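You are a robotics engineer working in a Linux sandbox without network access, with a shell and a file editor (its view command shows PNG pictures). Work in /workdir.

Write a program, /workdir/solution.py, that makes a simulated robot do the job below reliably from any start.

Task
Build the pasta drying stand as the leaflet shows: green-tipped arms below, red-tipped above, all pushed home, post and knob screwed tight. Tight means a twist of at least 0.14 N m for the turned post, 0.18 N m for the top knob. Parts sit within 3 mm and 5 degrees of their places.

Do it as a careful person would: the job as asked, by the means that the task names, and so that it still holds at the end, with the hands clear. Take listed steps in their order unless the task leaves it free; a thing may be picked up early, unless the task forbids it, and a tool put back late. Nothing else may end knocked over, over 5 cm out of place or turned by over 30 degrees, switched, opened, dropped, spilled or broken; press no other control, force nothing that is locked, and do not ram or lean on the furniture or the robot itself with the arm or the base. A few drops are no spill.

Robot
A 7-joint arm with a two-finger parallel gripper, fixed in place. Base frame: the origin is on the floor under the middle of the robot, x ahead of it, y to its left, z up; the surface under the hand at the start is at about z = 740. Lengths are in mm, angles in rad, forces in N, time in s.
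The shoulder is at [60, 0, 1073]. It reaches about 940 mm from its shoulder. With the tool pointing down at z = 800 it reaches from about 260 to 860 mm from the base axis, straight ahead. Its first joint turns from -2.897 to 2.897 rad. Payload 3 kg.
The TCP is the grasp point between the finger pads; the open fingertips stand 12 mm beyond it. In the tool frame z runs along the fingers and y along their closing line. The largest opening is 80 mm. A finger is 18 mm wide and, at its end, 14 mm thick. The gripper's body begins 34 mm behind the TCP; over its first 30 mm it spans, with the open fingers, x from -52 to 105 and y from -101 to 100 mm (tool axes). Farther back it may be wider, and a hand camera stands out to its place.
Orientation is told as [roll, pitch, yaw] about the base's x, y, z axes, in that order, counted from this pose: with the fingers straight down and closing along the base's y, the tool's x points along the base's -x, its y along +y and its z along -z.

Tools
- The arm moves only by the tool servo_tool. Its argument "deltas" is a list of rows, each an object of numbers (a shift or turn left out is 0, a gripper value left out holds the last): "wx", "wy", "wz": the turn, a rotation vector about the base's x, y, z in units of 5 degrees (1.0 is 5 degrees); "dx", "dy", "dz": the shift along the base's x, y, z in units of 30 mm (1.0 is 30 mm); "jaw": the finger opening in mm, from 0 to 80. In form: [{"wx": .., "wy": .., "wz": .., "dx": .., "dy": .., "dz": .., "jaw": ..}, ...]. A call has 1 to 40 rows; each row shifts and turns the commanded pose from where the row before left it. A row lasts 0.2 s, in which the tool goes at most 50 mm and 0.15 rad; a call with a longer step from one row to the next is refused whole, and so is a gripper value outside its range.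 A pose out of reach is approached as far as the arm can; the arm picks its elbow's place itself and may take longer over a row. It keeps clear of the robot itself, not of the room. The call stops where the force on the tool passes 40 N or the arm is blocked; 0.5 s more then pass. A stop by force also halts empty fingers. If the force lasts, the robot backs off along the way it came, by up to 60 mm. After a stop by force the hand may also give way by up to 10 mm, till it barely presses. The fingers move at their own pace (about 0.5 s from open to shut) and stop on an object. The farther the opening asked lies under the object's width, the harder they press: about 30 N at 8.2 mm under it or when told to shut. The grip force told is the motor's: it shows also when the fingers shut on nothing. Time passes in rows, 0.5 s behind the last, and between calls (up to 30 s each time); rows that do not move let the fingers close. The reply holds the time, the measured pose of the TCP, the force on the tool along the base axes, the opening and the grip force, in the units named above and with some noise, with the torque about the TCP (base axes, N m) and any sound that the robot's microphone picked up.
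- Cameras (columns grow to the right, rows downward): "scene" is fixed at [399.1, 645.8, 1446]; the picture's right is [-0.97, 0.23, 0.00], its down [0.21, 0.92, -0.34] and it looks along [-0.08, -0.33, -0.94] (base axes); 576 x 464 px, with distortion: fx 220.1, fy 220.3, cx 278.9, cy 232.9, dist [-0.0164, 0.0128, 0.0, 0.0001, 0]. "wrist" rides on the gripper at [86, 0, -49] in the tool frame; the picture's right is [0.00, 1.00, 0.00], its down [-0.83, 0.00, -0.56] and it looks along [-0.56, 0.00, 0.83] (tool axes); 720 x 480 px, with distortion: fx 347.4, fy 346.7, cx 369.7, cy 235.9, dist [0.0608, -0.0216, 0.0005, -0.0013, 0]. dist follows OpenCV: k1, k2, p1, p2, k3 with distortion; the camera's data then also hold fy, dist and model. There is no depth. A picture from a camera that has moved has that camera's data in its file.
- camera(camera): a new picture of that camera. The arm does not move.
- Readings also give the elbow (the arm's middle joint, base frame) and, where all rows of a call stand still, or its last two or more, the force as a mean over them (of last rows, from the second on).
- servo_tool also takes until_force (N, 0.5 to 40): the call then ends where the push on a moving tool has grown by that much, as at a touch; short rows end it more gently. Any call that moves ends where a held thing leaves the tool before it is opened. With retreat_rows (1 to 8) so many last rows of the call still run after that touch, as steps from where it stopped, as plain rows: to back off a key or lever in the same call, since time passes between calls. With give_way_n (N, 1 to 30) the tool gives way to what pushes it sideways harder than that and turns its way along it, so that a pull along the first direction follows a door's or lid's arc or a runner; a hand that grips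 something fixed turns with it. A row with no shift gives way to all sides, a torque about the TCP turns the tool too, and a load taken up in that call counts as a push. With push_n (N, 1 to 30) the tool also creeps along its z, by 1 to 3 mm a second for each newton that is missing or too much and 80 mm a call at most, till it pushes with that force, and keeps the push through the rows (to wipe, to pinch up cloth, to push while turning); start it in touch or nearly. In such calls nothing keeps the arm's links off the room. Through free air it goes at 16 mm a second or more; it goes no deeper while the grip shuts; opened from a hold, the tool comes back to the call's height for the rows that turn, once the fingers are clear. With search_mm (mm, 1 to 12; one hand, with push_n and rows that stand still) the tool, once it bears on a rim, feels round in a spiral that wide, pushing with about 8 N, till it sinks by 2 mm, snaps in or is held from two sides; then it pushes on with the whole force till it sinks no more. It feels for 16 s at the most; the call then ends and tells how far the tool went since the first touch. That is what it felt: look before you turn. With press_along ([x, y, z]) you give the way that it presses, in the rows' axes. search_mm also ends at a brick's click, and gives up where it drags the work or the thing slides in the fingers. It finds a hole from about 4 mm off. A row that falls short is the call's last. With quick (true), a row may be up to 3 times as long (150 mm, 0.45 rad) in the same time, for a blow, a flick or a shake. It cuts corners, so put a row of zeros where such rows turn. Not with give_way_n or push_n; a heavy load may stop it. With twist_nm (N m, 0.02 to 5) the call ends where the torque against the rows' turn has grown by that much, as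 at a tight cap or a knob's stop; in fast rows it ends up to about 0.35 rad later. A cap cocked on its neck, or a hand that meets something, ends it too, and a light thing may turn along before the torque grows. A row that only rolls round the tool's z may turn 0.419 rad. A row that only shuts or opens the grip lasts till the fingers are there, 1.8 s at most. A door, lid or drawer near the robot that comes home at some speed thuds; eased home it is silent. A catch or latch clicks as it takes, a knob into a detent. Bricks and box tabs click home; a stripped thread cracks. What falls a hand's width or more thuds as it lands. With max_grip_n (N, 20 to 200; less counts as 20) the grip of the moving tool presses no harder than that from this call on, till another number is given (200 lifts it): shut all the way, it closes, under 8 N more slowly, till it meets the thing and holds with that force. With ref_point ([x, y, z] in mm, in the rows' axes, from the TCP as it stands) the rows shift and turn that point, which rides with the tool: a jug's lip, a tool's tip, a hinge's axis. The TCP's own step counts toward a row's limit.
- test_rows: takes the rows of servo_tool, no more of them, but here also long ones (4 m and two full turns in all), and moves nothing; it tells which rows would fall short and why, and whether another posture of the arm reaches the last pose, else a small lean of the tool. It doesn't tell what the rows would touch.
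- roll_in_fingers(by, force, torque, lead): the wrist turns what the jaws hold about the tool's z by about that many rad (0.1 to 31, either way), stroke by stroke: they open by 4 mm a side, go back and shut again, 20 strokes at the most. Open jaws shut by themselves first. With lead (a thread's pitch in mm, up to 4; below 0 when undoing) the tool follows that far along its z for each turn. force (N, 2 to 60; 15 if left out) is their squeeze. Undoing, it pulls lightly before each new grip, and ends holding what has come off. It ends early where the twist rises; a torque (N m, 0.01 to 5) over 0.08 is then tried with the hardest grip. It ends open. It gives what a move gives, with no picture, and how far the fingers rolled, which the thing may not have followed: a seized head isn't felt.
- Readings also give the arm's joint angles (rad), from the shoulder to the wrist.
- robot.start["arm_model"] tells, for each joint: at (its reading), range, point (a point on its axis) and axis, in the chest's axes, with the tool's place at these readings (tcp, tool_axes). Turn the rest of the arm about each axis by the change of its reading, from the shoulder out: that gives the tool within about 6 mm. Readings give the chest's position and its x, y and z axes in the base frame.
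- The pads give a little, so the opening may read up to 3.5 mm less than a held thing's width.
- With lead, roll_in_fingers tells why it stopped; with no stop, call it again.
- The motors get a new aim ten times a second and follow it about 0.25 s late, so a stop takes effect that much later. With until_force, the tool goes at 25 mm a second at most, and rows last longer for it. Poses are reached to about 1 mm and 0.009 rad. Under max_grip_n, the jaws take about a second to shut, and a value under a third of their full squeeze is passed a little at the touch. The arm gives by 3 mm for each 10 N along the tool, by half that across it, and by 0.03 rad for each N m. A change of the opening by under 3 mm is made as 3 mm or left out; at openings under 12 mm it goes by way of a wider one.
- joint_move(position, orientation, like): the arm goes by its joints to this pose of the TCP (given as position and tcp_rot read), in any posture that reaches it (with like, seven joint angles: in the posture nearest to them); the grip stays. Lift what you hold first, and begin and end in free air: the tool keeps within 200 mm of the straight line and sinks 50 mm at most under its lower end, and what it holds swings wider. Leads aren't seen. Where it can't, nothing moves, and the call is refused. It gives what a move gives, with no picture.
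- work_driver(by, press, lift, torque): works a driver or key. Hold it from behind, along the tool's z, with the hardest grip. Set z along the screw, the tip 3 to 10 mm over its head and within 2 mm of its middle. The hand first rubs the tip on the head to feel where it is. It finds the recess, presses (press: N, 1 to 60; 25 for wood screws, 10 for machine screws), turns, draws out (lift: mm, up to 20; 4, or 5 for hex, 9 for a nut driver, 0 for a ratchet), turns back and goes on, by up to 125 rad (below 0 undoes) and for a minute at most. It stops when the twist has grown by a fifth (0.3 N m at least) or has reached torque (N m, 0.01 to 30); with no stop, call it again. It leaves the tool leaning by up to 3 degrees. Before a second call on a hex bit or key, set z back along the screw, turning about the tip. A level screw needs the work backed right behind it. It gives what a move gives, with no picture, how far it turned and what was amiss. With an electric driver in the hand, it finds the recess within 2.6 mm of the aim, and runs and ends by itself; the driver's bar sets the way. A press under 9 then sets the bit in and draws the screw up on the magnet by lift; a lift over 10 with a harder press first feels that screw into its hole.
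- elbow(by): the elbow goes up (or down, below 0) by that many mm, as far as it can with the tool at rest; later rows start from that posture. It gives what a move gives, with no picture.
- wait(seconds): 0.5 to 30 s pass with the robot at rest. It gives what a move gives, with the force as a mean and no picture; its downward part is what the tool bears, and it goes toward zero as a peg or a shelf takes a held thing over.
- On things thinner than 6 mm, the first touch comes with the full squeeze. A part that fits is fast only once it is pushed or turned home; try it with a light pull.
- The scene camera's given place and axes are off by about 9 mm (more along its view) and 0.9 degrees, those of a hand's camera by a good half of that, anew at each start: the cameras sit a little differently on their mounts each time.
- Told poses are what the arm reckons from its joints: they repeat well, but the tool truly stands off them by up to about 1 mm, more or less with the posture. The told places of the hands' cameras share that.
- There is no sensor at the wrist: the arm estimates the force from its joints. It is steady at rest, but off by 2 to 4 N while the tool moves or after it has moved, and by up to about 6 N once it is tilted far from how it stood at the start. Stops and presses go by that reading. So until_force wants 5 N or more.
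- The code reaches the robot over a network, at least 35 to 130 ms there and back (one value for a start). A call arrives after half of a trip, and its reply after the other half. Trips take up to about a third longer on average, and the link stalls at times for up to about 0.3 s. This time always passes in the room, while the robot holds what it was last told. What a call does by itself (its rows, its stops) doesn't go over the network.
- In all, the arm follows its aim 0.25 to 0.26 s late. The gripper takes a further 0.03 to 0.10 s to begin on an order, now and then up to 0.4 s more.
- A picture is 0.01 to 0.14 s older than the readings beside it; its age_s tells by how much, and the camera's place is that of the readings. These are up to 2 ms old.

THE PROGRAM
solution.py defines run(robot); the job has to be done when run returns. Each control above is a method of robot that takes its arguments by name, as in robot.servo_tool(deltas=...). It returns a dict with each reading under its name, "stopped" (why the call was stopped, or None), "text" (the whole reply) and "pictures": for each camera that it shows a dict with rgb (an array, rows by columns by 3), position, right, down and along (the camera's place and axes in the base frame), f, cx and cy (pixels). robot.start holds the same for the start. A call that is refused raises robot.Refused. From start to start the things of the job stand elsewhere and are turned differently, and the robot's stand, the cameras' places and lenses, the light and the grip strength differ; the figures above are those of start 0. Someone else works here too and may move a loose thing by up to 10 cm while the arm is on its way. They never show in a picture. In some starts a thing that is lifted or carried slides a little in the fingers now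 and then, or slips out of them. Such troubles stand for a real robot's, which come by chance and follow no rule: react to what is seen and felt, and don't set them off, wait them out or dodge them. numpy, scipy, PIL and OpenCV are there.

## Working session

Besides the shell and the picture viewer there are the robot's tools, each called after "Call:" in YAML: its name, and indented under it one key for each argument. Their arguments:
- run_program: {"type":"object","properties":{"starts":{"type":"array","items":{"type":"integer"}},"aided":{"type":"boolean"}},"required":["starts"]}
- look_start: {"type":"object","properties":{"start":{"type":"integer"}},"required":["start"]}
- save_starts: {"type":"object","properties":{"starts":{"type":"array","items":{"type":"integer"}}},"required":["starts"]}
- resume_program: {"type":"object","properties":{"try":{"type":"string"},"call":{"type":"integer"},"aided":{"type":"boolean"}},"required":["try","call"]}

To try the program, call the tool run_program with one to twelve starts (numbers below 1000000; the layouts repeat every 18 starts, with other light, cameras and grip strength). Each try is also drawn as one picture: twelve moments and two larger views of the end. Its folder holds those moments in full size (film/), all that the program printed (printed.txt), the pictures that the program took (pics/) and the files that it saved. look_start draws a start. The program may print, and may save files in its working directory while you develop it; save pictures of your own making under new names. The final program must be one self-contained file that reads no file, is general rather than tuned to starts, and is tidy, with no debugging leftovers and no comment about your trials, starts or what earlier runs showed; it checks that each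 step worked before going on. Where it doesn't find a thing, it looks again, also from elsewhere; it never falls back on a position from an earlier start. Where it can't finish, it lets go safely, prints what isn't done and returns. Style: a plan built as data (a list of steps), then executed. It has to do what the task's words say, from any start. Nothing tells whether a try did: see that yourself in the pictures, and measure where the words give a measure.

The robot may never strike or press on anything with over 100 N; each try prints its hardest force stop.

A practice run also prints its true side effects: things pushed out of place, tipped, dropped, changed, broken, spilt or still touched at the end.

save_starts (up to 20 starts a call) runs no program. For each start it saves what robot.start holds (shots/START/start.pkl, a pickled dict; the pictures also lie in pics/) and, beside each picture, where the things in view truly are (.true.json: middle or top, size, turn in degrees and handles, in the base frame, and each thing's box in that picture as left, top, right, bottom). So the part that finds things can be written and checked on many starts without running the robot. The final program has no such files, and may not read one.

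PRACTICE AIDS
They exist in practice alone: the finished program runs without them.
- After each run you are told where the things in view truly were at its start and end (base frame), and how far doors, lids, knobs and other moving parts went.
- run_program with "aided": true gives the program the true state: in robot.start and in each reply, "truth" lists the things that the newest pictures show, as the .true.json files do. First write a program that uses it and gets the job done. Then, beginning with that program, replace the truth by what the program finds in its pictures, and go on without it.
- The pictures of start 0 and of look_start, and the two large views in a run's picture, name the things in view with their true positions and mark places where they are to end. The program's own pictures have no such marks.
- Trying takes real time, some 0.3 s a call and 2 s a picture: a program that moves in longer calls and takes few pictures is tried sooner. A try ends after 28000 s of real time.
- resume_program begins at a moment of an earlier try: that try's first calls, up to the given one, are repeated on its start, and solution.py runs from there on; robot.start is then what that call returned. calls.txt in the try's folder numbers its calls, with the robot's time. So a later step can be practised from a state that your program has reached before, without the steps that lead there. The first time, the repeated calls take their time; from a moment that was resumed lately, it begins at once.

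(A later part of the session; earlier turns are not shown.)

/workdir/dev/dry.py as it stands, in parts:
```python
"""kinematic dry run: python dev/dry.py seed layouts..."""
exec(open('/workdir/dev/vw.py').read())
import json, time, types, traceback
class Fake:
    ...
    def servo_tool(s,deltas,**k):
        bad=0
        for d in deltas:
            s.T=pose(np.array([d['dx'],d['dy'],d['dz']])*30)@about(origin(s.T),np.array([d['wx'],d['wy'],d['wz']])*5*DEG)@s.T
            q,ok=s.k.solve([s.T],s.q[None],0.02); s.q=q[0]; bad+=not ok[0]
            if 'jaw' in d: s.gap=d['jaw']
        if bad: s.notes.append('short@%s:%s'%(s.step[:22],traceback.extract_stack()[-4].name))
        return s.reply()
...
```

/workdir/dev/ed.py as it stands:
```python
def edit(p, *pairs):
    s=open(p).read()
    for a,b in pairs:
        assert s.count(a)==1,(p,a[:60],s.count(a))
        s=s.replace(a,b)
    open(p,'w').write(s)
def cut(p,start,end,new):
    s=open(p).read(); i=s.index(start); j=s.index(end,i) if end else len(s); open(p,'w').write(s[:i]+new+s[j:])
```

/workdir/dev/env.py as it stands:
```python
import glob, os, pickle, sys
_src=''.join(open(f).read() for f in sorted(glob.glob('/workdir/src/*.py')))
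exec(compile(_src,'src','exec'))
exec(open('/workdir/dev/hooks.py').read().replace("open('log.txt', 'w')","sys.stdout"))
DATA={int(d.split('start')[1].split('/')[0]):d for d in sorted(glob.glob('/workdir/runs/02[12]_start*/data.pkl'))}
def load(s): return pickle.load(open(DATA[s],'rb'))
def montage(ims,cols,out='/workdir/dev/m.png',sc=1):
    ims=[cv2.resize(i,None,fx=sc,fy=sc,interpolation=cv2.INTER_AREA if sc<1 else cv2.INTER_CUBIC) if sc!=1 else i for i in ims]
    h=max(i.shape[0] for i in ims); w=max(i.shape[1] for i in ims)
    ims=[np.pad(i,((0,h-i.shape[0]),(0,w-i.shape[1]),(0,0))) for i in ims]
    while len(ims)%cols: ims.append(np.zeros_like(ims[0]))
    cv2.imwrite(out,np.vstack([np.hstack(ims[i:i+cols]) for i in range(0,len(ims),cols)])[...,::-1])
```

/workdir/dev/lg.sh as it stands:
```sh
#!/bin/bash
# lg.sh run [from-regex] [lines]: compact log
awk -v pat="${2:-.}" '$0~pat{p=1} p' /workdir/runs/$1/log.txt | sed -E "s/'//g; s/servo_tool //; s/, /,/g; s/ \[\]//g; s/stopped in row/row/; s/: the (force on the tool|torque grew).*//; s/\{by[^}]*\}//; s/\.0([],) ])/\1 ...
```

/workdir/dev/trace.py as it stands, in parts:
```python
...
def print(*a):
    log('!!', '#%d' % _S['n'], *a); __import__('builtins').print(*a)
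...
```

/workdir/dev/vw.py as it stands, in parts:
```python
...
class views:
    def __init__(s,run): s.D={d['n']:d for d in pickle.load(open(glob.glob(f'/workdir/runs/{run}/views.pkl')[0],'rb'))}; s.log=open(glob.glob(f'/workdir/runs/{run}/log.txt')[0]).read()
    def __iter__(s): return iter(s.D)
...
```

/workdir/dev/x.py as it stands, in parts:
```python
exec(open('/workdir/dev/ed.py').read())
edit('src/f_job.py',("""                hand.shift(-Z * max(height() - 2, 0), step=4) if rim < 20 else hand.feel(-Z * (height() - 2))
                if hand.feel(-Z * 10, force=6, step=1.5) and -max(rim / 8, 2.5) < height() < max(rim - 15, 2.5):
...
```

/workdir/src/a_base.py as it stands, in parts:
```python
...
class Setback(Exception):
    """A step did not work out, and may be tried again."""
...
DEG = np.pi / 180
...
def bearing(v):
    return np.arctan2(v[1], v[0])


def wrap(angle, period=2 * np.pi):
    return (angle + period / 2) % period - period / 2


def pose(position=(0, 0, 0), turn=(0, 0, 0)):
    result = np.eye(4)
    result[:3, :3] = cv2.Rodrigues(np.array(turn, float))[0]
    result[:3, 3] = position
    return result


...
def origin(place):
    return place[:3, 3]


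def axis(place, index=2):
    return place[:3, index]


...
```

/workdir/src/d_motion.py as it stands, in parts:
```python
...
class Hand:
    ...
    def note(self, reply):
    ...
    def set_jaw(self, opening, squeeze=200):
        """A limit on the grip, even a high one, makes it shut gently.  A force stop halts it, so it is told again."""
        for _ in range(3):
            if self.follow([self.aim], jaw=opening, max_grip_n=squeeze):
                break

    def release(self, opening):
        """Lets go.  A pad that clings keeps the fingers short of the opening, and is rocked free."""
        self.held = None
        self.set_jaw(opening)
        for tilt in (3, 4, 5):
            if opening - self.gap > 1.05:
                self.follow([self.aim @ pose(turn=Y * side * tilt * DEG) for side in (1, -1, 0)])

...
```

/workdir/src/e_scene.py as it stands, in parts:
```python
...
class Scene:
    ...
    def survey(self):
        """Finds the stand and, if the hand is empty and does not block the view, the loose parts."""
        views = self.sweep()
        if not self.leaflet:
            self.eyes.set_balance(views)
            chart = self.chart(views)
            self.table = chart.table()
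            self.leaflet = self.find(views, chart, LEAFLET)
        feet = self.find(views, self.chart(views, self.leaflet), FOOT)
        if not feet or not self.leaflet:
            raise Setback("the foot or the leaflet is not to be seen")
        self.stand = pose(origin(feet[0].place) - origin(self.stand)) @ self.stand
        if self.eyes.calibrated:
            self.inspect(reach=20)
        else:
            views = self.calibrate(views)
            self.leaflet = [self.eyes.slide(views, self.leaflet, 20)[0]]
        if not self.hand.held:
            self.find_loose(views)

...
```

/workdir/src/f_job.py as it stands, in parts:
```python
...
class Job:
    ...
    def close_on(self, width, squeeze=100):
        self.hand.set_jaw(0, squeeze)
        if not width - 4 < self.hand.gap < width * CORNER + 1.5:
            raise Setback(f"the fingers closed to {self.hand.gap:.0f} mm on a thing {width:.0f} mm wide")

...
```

```bash
cd /workdir && ls runs/041_start211 | tr '\n' ' '; sed -n '106,116p' runs/041_start211/calls.txt | cut -c1-260; grep -H "force on the tool" runs/0{2[7-9],3*,4*}_*/log.txt | grep -v until_force | sed -E "s/'//g; s/, /,/g; s/runs.//; s/log.txt: *//; s/\[\] stopped in//" | cut -c1-190
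```

```text
calls.txt film film.png log.txt model.pkl pics printed.txt solution.py states.pkl views.pkl 106 266.5 s servo_tool
107 269.9 s servo_tool
108 270.7 s servo_tool
109 271.4 s servo_tool
110 272.2 s servo_tool
111 273.0 s servo_tool
112 273.8 s servo_tool
113 275.3 s servo_tool
114 276.1 s servo_tool
115 277.6 s servo_tool
116 279.8 s servo_tool
027_start7/#355 servo_tool {} p [-18.9,820.6,765.1] F [-1.4,1.0,2.3] T [0.0,-0.17,-0.08] gap 10.7  row 1: the force on the tool  []
028_start1/#370 servo_tool {} p [123.4,819.5,765.1] F [0.1,-3.1,3.0] T [0.26,-0.34,-0.15] gap 10.8  row 1: the force on the tool  []
034_start0/#111 servo_tool {} p [581.2,514.1,778.4] F [0.3,0.2,1.0] T [-0.02,0.08,0.18] gap 57.9  row 1: the force on the tool  []
038_start3/#326 servo_tool {max_grip_n: 100} p [334.6,466.0,771.6] F [-1.4,1.2,0.9] T [-0.18,-0.05,-0.03] gap 60.3  row 1: the force on the tool  []
041_start211/#112 servo_tool {max_grip_n: 100} p [235.8,314.4,778.5] F [0.0,0.5,-1.1] T [-0.12,0.2,0.28] gap 58.1  row 1: the force on the tool  []
```

```bash
cd /workdir && cat > /tmp/p.py <<'EOF'
exec(open('/workdir/dev/vw.py').read())
out={'low':[],'high':[]}
for f in sorted(glob.glob('runs/0[234]*/views.pkl')):
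    run=f.split('/')[1]
    if int(run[:3])<27: continue
    log=open(f'runs/{run}/log.txt').read(); ns=[int(n) for n in re.findall(r'locate #(\d+) hub',log)]
    if not ns: continue
    D={d['n']:d for d in pickle.load(open(f,'rb'))}
    for n in ns:
        if n not in D: continue
        t=[t for t in D[n]['truth'] if 'hub' in t['name']]
        if not t or t[0]['tilt']>5: continue
        a=wrap(bearing(axis(D[n]['tool'],1))/DEG-t[0]['yaw'],90)
        spike=any(n<int(m)<n+12 for m in re.findall(r'#(\d+) servo_tool (?!\{.until).*force on the tool',log))
        gap=re.search(r'hold #\d+ .*gap (\S+)',log[log.index('locate #%d hub'%n):].split('==')[0])
        out['low' if abs(a)<22 else 'high'].append(run.replace('_start',':')[1:]+('*SPIKE' if spike else '')+('*STICK' if any(n<int(m)<n+45 for m in re.findall(r'short open #(\d+)',log)) else '')+('(%s)'%gap[1] if gap else ''))
for k,v in out.items(): print(k,len(v),' '.join(v))
EOF
timeout 500 python3 /tmp/p.py
```

```text
low 21 28:10 28:10 28:10 28:4(57.8) 28:9(58.1) 34:11(58.1) 34:11(58.1) 34:5(57.9) 35:6 36:13(58.0) 36:15(58.1) 36:16(57.9) 36:4(58.0) 36:8(58.0) 37:1(58.0) 37:4 38:14(58.0) 39:113 40:112(58.0) 41:203(58.0) 41:211*SPIKE
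high 51 27:2 27:2 27:3(57.7) 27:7(57.8) 28:0(58.2) 28:1(57.8) 28:10 28:10 28:8 28:8 28:8 28:8 28:9(58.1) 34:0*SPIKE(57.9) 34:10 34:8 35:0(57.9) 35:10 35:2(57.6) 35:2(57.6) 35:2(58.0) 36:12(57.6) 36:14(57.8) 36:14(57.8) 36:17 36:8(58.0) 37:1(58.0) 37:12(57.9) 37:17 37:17 37:17 38:14(58.0) 38:14(58.0) 38:3 38:7(57.8) 38:9(57.8) 39:104(57.8) 39:107(57.8) 39:108(57.6) 39:110(57.7) 39:111(57.7) 40:114(57.7) 40:115(57.8) 40:116 40:116 40:117(57.8) 40:118 40:120 40:122(57.8) 41:199(57.6) 41:206(57.6)
```

```bash
cd /workdir && head -4 runs/041_start211/calls.txt; grep -n "camera" runs/041_start211/calls.txt | sed -n '/ 2[56][0-9]\./p' | tail -3; cat > solution.py <<'EOF'
def run(robot):
    s = robot.start
    print('at', s['t'], s['position'], s['tcp_rot'], s['finger_gap'])
    if s['finger_gap'] < 75:
        return
    for rows, n in (([{'jaw': 61.0}], 20), ([{'jaw': 0.0}], 20), ([{'jaw': 0.0}], 100)):
        r = robot.servo_tool(deltas=rows, max_grip_n=n)
        print(r['t'], r['finger_gap'], r['finger_force'], r['wrist_force'], r['ft_torque'], r['stopped'])
        if r['stopped']:
            break
    robot.servo_tool(deltas=[{'jaw': 80.0}])
EOF
```

```text
1 0.8 s servo_tool
2 3.8 s joint_move
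3 3.8 s camera
4 5.4 s joint_move
101:101 258.7 s camera
103:103 261.8 s camera
105:105 265.2 s camera
```

Call:
resume_program:
  try: "041_start211"
  call: 111

```text
start 211: the program ran to its end; ended at 277 s after 4 calls; force stops 0; side effects: none; picture: runs/042_start211/film.png
truly, at the start (base frame, mm): marble foot middle [320.0, 542.0, 758.0], turned -48.0 degrees; arm hub middle [235.0, 315.0, 768.0], turned 150.0 degrees; long green-tipped arm middle [-20.0, 819.0, 764.0], turned -45.0 degrees; long green-tipped arm middle [10.0, 789.0, 764.0], turned -45.0 degrees; long green-tipped arm middle [40.0, 759.0, 764.0], turned -45.0 degrees; long green-tipped arm middle [69.0, 730.0, 764.0], turned -45.0 degrees; short red-tipped arm middle [447.0, 352.0, 764.0], turned -45.0 degrees; short red-tipped arm middle [477.0, 322.0, 764.0], turned -45.0 degrees; short red-tipped arm middle [506.0, 293.0, 764.0], turned -45.0 degrees; short red-tipped arm middle [536.0, 263.0, 764.0], turned -45.0 degrees; turned post middle [140.0, 692.0, 758.0], turned -122.0 degrees; top knob middle [259.0, 677.0, 757.0], turned 106.0 degrees
truly, at the end (base frame, mm): marble foot middle [319.0, 540.0, 758.0], turned -49.0 degrees; arm hub middle [235.0, 314.0, 768.0], turned 150.0 degrees; short red-tipped arm middle [447.0, 352.0, 764.0], turned -45.0 degrees; short red-tipped arm middle [477.0, 322.0, 764.0], turned -45.0 degrees; short red-tipped arm middle [506.0, 293.0, 764.0], turned -45.0 degrees; short red-tipped arm middle [536.0, 263.0, 764.0], turned -45.0 degrees; turned post middle [319.0, 540.0, 869.0], turned -21.0 degrees
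at 273.0 [235.4, 314.4, 778.1] [0.0, 0.0, 2.627] 79.9
274.2 62.1 0.0 [1.7, -0.7, 0.3] [0.14, 0.45, 0.24] None
275.2 58.1 18.9 [1.2, -0.7, -0.2] [0.02, 0.38, 0.34] None
276.5 58.1 32.6 [1.5, -0.6, -0.1] [0.03, 0.36, 0.33] None
```

```bash
cd /workdir && cat > solution.py <<'EOF'
import numpy as np
def run(robot):
    log = open('log.txt', 'w'); rng = np.random.default_rng(1)
    last = np.zeros(6); count = {}
    def row(v, **k): return dict(zip(('dx','dy','dz','wx','wy','wz'), (v / [30,30,30,5,5,5]).tolist()), **k)
    creep = lambda n, jaw: [{'dz': -0.0005, 'jaw': jaw}] * n
    for i in range(160):
        off = np.r_[rng.normal(0, .7, 2), rng.normal(0, .4), rng.normal(0, .3, 2), rng.normal(0, 1)]
        robot.servo_tool(deltas=[{'jaw': 80.0}, row(off - last + [0, 0, .105, 0, 0, 0])], max_grip_n=200); last = off
        kind = 'soft' if i % 2 else 'firm'; n = 20 if kind == 'soft' else 100
        a = robot.servo_tool(deltas=[{'jaw': 60.0}], max_grip_n=n)
        b = robot.servo_tool(deltas=creep(7, 0.0), max_grip_n=n, until_force=8)
        c = robot.servo_tool(deltas=[{'jaw': 0.0}], max_grip_n=100) if kind == 'soft' else b
        stops = [r['stopped'] for r in (a, b, c)]
        count[kind] = np.add(count.get(kind, 0), [1] + [bool(s) for s in stops])
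        print(i, kind, a['finger_gap'], b['finger_gap'], b['position'], stops, file=log, flush=True)
        if any(s and '40' in s for s in stops) or not 56 < c['finger_gap'] < 61:
            break
    robot.servo_tool(deltas=[{'jaw': 80.0}])
    print(count)
EOF
```

```text
(no output)
```

Call:
resume_program:
  try: "041_start211"
  call: 111

```text
start 211: the program ran to its end; ended at 884 s after 417 calls; force stops 1, the hardest at 40 N; side effects: none; picture: runs/043_start211/film.png
truly, at the start (base frame, mm): marble foot middle [320.0, 542.0, 758.0], turned -48.0 degrees; arm hub middle [235.0, 315.0, 768.0], turned 150.0 degrees; long green-tipped arm middle [-20.0, 819.0, 764.0], turned -45.0 degrees; long green-tipped arm middle [10.0, 789.0, 764.0], turned -45.0 degrees; long green-tipped arm middle [40.0, 759.0, 764.0], turned -45.0 degrees; long green-tipped arm middle [69.0, 730.0, 764.0], turned -45.0 degrees; short red-tipped arm middle [447.0, 352.0, 764.0], turned -45.0 degrees; short red-tipped arm middle [477.0, 322.0, 764.0], turned -45.0 degrees; short red-tipped arm middle [506.0, 293.0, 764.0], turned -45.0 degrees; short red-tipped arm middle [536.0, 263.0, 764.0], turned -45.0 degrees; turned post middle [140.0, 692.0, 758.0], turned -122.0 degrees; top knob middle [259.0, 677.0, 757.0], turned 106.0 degrees
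truly, at the end (base frame, mm): marble foot middle [319.0, 540.0, 758.0], turned -49.0 degrees; arm hub middle [230.0, 317.0, 768.0], turned 150.0 degrees; short red-tipped arm middle [447.0, 352.0, 764.0], turned -45.0 degrees; short red-tipped arm middle [477.0, 322.0, 764.0], turned -45.0 degrees; short red-tipped arm middle [506.0, 293.0, 764.0], turned -45.0 degrees; short red-tipped arm middle [536.0, 263.0, 764.0], turned -45.0 degrees; turned post middle [319.0, 540.0, 869.0], turned -21.0 degrees
{'firm': array([60,  1,  0,  0]), 'soft': array([59,  0,  0,  0])}
```

```bash
cd /workdir && d=$(ls -d runs/043*); head -3 $d/log.txt; grep -v "None, None, None" $d/log.txt | cut -c1-220 | head -12; tail -2 $d/log.txt
```

```text
0 firm 59.9 58.1 [235.1, 314.6, 778.0] [None, None, None]
1 soft 59.7 58.1 [235.0, 314.3, 779.0] [None, None, None]
2 firm 59.9 58.1 [234.3, 313.6, 778.6] [None, None, None]
118 firm 65.6 57.5 [233.4, 315.0, 790.8] ['stopped in row 1: the force on the tool passed its limit at 40 N (the readings are from after the stop); the commanded pose is now the measured one', None, None]
117 soft 61.8 57.8 [232.5, 312.2, 790.6] [None, None, None]
118 firm 65.6 57.5 [233.4, 315.0, 790.8] ['stopped in row 1: the force on the tool passed its limit at 40 N (the readings are from after the stop); the commanded pose is now the measured one', None, None]
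```

```bash
cd /workdir && d=$(ls -d runs/043*); awk '{printf "%s%s/%s ", substr($2,1,1), $3, $4} NR%20==0{print "z",$7}' $d/log.txt | cut -c1-330; echo; tail -8 $d/calls.txt | tr '\n' ';'; echo; sed -n '113,120p' $d/calls.txt | tr '\n' ';'; grep -h '"arm hub"' -A12 shots/13/pics/*wrist*.true.json 2>/dev/null | tr -d ' \n' | cut -c1-200
```

```text
f59.9/58.1 s59.7/58.1 f59.9/58.1 s59.7/58.1 f59.9/58.1 s62.1/58.1 f59.9/58.3 s59.1/58.3 f59.9/58.1 s59.4/58.1 f59.9/58.1 s59.1/58.1 f59.9/58.1 s59.1/58.1 f59.9/58.1 s59.1/58.3 f59.9/58.1 s59.7/58.3 f59.9/58.1 s59.1/58.1 z 780.1]
f59.9/58.3 s62.1/58.1 f59.9/58.3 s62.1/58.1 f59.9/58.1 s62.1/58.3 f59.9/58.1 s59.4/58.1 f59.9/58.1 s59.4/58.1 f59.9/58.3 s59.1/58.1 f59.9/58.1 s62.1/58.1 f59.9/58.3 s62.4/58.3 f59.9/58.1 s59.1/58.1 f59.9/58.3 s62.4/58.1 z 781.8]
f59.9/58.1 s62.1/58.1 f59.9/58.1 s59.1/58.1 f59.9/58.1 s59.1/58.1 f59.9/58.1 s62.1/58.1 f59.9/58.3 s59.1/58.1 f59.9/58.1 s62.1/57.8 f59.7/58.1 s62.1/58.1 f59.9/58.1 s62.1/57.8 f59.7/58.6 s61.6/57.8 f59.7/58.1 s62.4/57.8 z 785.0]
f59.7/58.1 s62.1/57.8 f59.7/58.1 s62.1/58.3 f59.9/57.8 s61.8/57.8 f59.7/57.8 s61.8/57.8 f59.7/57.8 s60.5/57.8 f59.7/57.8 s61.8/57.8 f59.7/57.8 s61.8/57.8 f59.7/57.8 s61.8/58.1 f59.9/57.8 s61.8/58.1 f59.7/57.8 s61.8/58.1 z 786.8]
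f59.7/57.8 s61.8/57.8 f59.7/58.1 s59.7/57.8 f59.7/57.8 s61.8/57.8 f59.7/57.8 s62.1/57.8 f59.7/57.8 s61.8/57.8 f59.7/57.8 s61.8/58.1 f59.7/57.8 s58.9/57.8 f59.7/58.3 s62.1/58.3 f59.9/57.8 s62.1/58.1 f59.9/57.8 s61.8/57.8 z 788.1]
f59.7/58.1 s62.1/57.8 f59.7/57.8 s58.9/57.8 f59.7/57.8 s59.4/57.8 f59.7/57.8 s61.8/57.8 f59.7/57.5 s61.6/57.8 f59.7/57.8 s61.8/57.8 f59.7/57.5 s61.6/57.8 f59.7/57.5 s61.6/58.3 f59.9/57.8 s61.8/57.8 f65.6/57.5 

521 873.6 s servo_tool;522 874.8 s servo_tool;523 877.0 s servo_tool;524 878.3 s servo_tool;525 879.5 s servo_tool;526 880.3 s servo_tool;527 882.5 s servo_tool;528 883.7 s servo_tool;
113 274.8 s servo_tool;114 277.0 s servo_tool;115 278.2 s servo_tool;116 279.4 s servo_tool;117 281.6 s servo_tool;118 282.4 s servo_tool;119 283.5 s servo_tool;120 284.5 s servo_tool;{"time_s":0.0,"things":[{"name":"marblefoot","centre":[320.0,542.0,758.0],"size":[160.0,160.0,36.0],"yaw":-48.0,"tilt":0,"foot_top_z":[740.0,776.0],"box":[711,7,740,119]},{"name":"armhub","centre":[23
```

```bash
cd /workdir && python3 - <<'EOF'
import numpy as np
rng=np.random.default_rng(1); O=np.array([np.r_[rng.normal(0,.7,2),rng.normal(0,.4),rng.normal(0,.3,2),rng.normal(0,1)] for i in range(119)])
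D=np.diff(O,axis=0); y=D[:,:2]@[-.492,-.87]; x=D[:,:2]@[.87,-.492]
print('y',y[-3:].round(1),'max',np.sort(np.abs(y))[-4:].round(1),'x',x[-3:].round(1),'turn',D[-1,3:].round(1))
EOF
grep -B3 -A3 "#326 " runs/038_start3/log.txt | grep -v REFUSED | cut -c1-150 | head -5; sed -n '325,327p' runs/038_start3/calls.txt | tr '\n' ';'; sed -n '110,112p' runs/034_start0/calls.txt | tr '\n' ';'; ls runs/041_start211/pics | sed -n '1,3p'; ls runs/041_start211/pics | wc -l
```

```text
y [ 1.3  1.4 -2.9] max [2.1 2.1 2.7 2.9] x [ 1.  -1.5 -0.6] turn [0.4 0.6 1.2]
   survey: foot [-0.1, -0.4, 0.0]; gree [0.4, -2.2, 0.0] yaw -0.7; gree [0.3, -1.9, 0.0] yaw -0.4; gree [-0.0, -1.8, 0.0] yaw -0.3; gree [-0.5, -2.2, 
   hover #318 hub [-38.0, 0.0, 3.0] lean [-0.12, 0.03, -0.99] open 80 cost 4
   locate #319 hub {'da': 0.78} moved [-0.1, 1.3, 0.0] err [-0.2, 0.4, 0.0] yaw 13.0 tilt 90.0/90
     #326 servo_tool {'max_grip_n': 100} p [334.6, 466.0, 771.6] F [-1.4, 1.2, 0.9] T [-0.18, -0.05, -0.03] gap 60.3 [] stopped in row 1: the force on
!! #329 Setback in 'slide the hub onto the pin': the fingers closed to 60 mm on a thing 58 mm wide
325 602.2 s camera;326 610.6 s joint_move;327 611.6 s servo_tool;110 274.2 s servo_tool;111 275.1 s servo_tool;112 276.4 s servo_tool;000_scene.json
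000_scene.png
000_wrist.json
428
```

```bash
cd /workdir; cat > solution.py <<'EOF'
import numpy as np
def run(robot):
    log = open('log.txt', 'w'); rng = np.random.default_rng(2)
    last = np.zeros(6); count = 0; line = np.array([-.492, -.87, 0])
    def row(v, **k): return dict(zip(('dx','dy','dz','wx','wy','wz'), (v / [30,30,30,5,5,5]).tolist()), **k)
    for i in range(240):
        off = np.r_[line * rng.uniform(0, 1.8) * (-1) ** i + [0, 0, rng.normal(0, .4)], rng.normal(0, .3, 2), rng.normal(0, 1)]
        robot.servo_tool(deltas=[{'jaw': 80.0}, row(off - last)], max_grip_n=200); last = off
        r = robot.servo_tool(deltas=[{'jaw': j} for j in (69.1, 65.9, 62.7, 59.5, 0.0)], max_grip_n=100)
        print(i, r['t'], r['finger_gap'], r['finger_force'], r['position'], r['stopped'], file=log, flush=True)
        if r['stopped'] or not 56 < r['finger_gap'] < 61:
            break
    robot.servo_tool(deltas=[{'jaw': 80.0}])
    print(i + 1, 'grips', r['stopped'])
EOF
```

```text
(no output)
```

Call:
resume_program:
  try: "041_start211"
  call: 111

```text
start 211: the program ran to its end; ended at 1140 s after 481 calls; force stops 0; side effects: pasta hub is still touched; picture: runs/044_start211/film.png
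truly, at the start (base frame, mm): marble foot middle [320.0, 542.0, 758.0], turned -48.0 degrees; arm hub middle [235.0, 315.0, 768.0], turned 150.0 degrees; long green-tipped arm middle [-20.0, 819.0, 764.0], turned -45.0 degrees; long green-tipped arm middle [10.0, 789.0, 764.0], turned -45.0 degrees; long green-tipped arm middle [40.0, 759.0, 764.0], turned -45.0 degrees; long green-tipped arm middle [69.0, 730.0, 764.0], turned -45.0 degrees; short red-tipped arm middle [447.0, 352.0, 764.0], turned -45.0 degrees; short red-tipped arm middle [477.0, 322.0, 764.0], turned -45.0 degrees; short red-tipped arm middle [506.0, 293.0, 764.0], turned -45.0 degrees; short red-tipped arm middle [536.0, 263.0, 764.0], turned -45.0 degrees; turned post middle [140.0, 692.0, 758.0], turned -122.0 degrees; top knob middle [259.0, 677.0, 757.0], turned 106.0 degrees
truly, at the end (base frame, mm): marble foot middle [319.0, 540.0, 758.0], turned -49.0 degrees; arm hub middle [247.0, 322.0, 768.0], turned 151.0 degrees; short red-tipped arm middle [447.0, 352.0, 764.0], turned -45.0 degrees; short red-tipped arm middle [477.0, 322.0, 764.0], turned -45.0 degrees; short red-tipped arm middle [506.0, 293.0, 764.0], turned -45.0 degrees; short red-tipped arm middle [536.0, 263.0, 764.0], turned -45.0 degrees; turned post middle [319.0, 540.0, 869.0], turned -21.0 degrees
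240 grips None
```

```bash
cd /workdir && d=$(ls -d runs/044*); head -2 $d/log.txt; tail -2 $d/log.txt | cut -c1-200; W=150 dev/lg.sh 041_start206 'push red-tipped arm 3' 120 | grep "sweep\|foot #8[89]\|foot #9[34]" | head -12
```

```text
0 276.1 58.1 32.7 [235.4, 313.4, 778.1] None
1 279.7 58.1 33.2 [236.2, 315.1, 778.0] None
238 1134.6 57.8 33.2 [236.1, 313.4, 778.8] None
239 1138.6 57.8 33.1 [237.4, 315.0, 779.0] None
 sweep [(49,0.43),(17,0.56),(-14,0.46)]
 sweep [(40,0.46),(9,0.59),(-23,0.43)]
 sweep [(29,0.54),(60,0.36),(-3,0.56),(-34,0.38)]
 sweep [(49,0.42),(17,0.56),(-14,0.46)]
 sweep [(40,0.47),(9,0.59),(-23,0.43)]
 foot #887 {br:0.91} shift [0.1,0.3] err [-0.1,0.2,0] tilt 0.0/0 F [-0.8,1,-2.2]
 foot #891 {br:0.89} shift [-3.4,-0.5] err [-1.5,0.7,-3] tilt 0.0/2 F [3.5,-2.4,-1.3]
 sweep [(29,0.54),(60,0.36),(-3,0.56),(-34,0.38)]
 foot #933 {br:0.92} shift [0.3,0.4] err [0,0.7,0] tilt 0.0/0 F [-0.4,-0.8,-3.2]
 foot #941 {br:0.83} shift [-4.2,-0.6] err [-2.2,1.1,-3] tilt 0.0/2 F [2.5,0.2,-1.4]
 sweep [(49,0.42),(17,0.56),(-14,0.46)]
 sweep [(40,0.47),(72,0.28),(9,0.59),(-23,0.43)]
```

```bash
cd /workdir && cat > /tmp/e6.py <<'EOF'
exec(open('dev/ed.py').read())
edit('src/d_motion.py',
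('''    def release(self, opening):
''','''    def shut(self, width, squeeze):
        """Shuts the fingers on a thing, by small steps while they near it so that they meet it slowly."""
        steps = [{"jaw": width + spare} for spare in (11.1, 7.9, 4.7, 1.5) if 12 < width + spare < self.gap - 3]
        if steps:
            self.note(self.robot.servo_tool(deltas=steps, max_grip_n=squeeze))
        self.set_jaw(0, squeeze)

    def release(self, opening):
'''))
edit('src/f_job.py',("        self.hand.set_jaw(0, squeeze)\n","        self.hand.shut(width, squeeze)\n"))
edit('src/e_scene.py',
('''        if not feet or not self.leaflet:
            raise Setback("the foot or the leaflet is not to be seen")
        self.stand = pose(origin(feet[0].place) - origin(self.stand)) @ self.stand
''','''        if not self.eyes.calibrated and not (feet and self.leaflet):
            raise Setback("the foot or the leaflet is not to be seen")
        if feet:        # arms in the stand may hide it from above
            self.stand = pose(origin(feet[0].place) - origin(self.stand)) @ self.stand
'''))
EOF
python3 /tmp/e6.py
grep -h "arm_gap [0-9]" runs/03[5-9]*/log.txt runs/04[01]*/log.txt | awk '{print int($2+.5)}' | sort -n | uniq -c | tr '\n' ';'; echo; for r in runs/039* runs/040*; do echo -n "${r:5} $(grep -m1 -o 'gap 1[01].[0-9] [0-9.]*' $r/log.txt | cut -d' ' -f3); "; done; echo; grep "== push" runs/040_start117/log.txt | sed -n '1p;5p'
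```

```text
     29 9;     90 10;     91 11;     42 12;      2 13;      2 16;
039_start104 27.9; 039_start107 29.2; 039_start108 43.2; 039_start110 45.0; 039_start111 30.8; 039_start113 32.6; 040_start112 45.2; 040_start114 39.2; 040_start115 40.5; 040_start116 33.1; 040_start117 39.0; 040_start118 34.6; 040_start120 37.2; 040_start122 21.2; 
== push green-tipped arm 1 home #229 t 602.0
== push red-tipped arm 1 home #359 t 802.3
```

```bash
cd /workdir && ls && cat dev/build.sh && wc -l src/*
```

```text
__pycache__
bak
dev
pics
runs
shots
solution.py
src
start0
#!/bin/bash
# build.sh [extra dev files]: solution.py = src + extras
cd /workdir; cat src/*.py "$@" > solution.py; python3 -m py_compile solution.py
   96 src/a_base.py
  118 src/b_parts.py
  359 src/c_vision.py
  326 src/d_motion.py
  261 src/e_scene.py
  515 src/f_job.py
 1675 total
```

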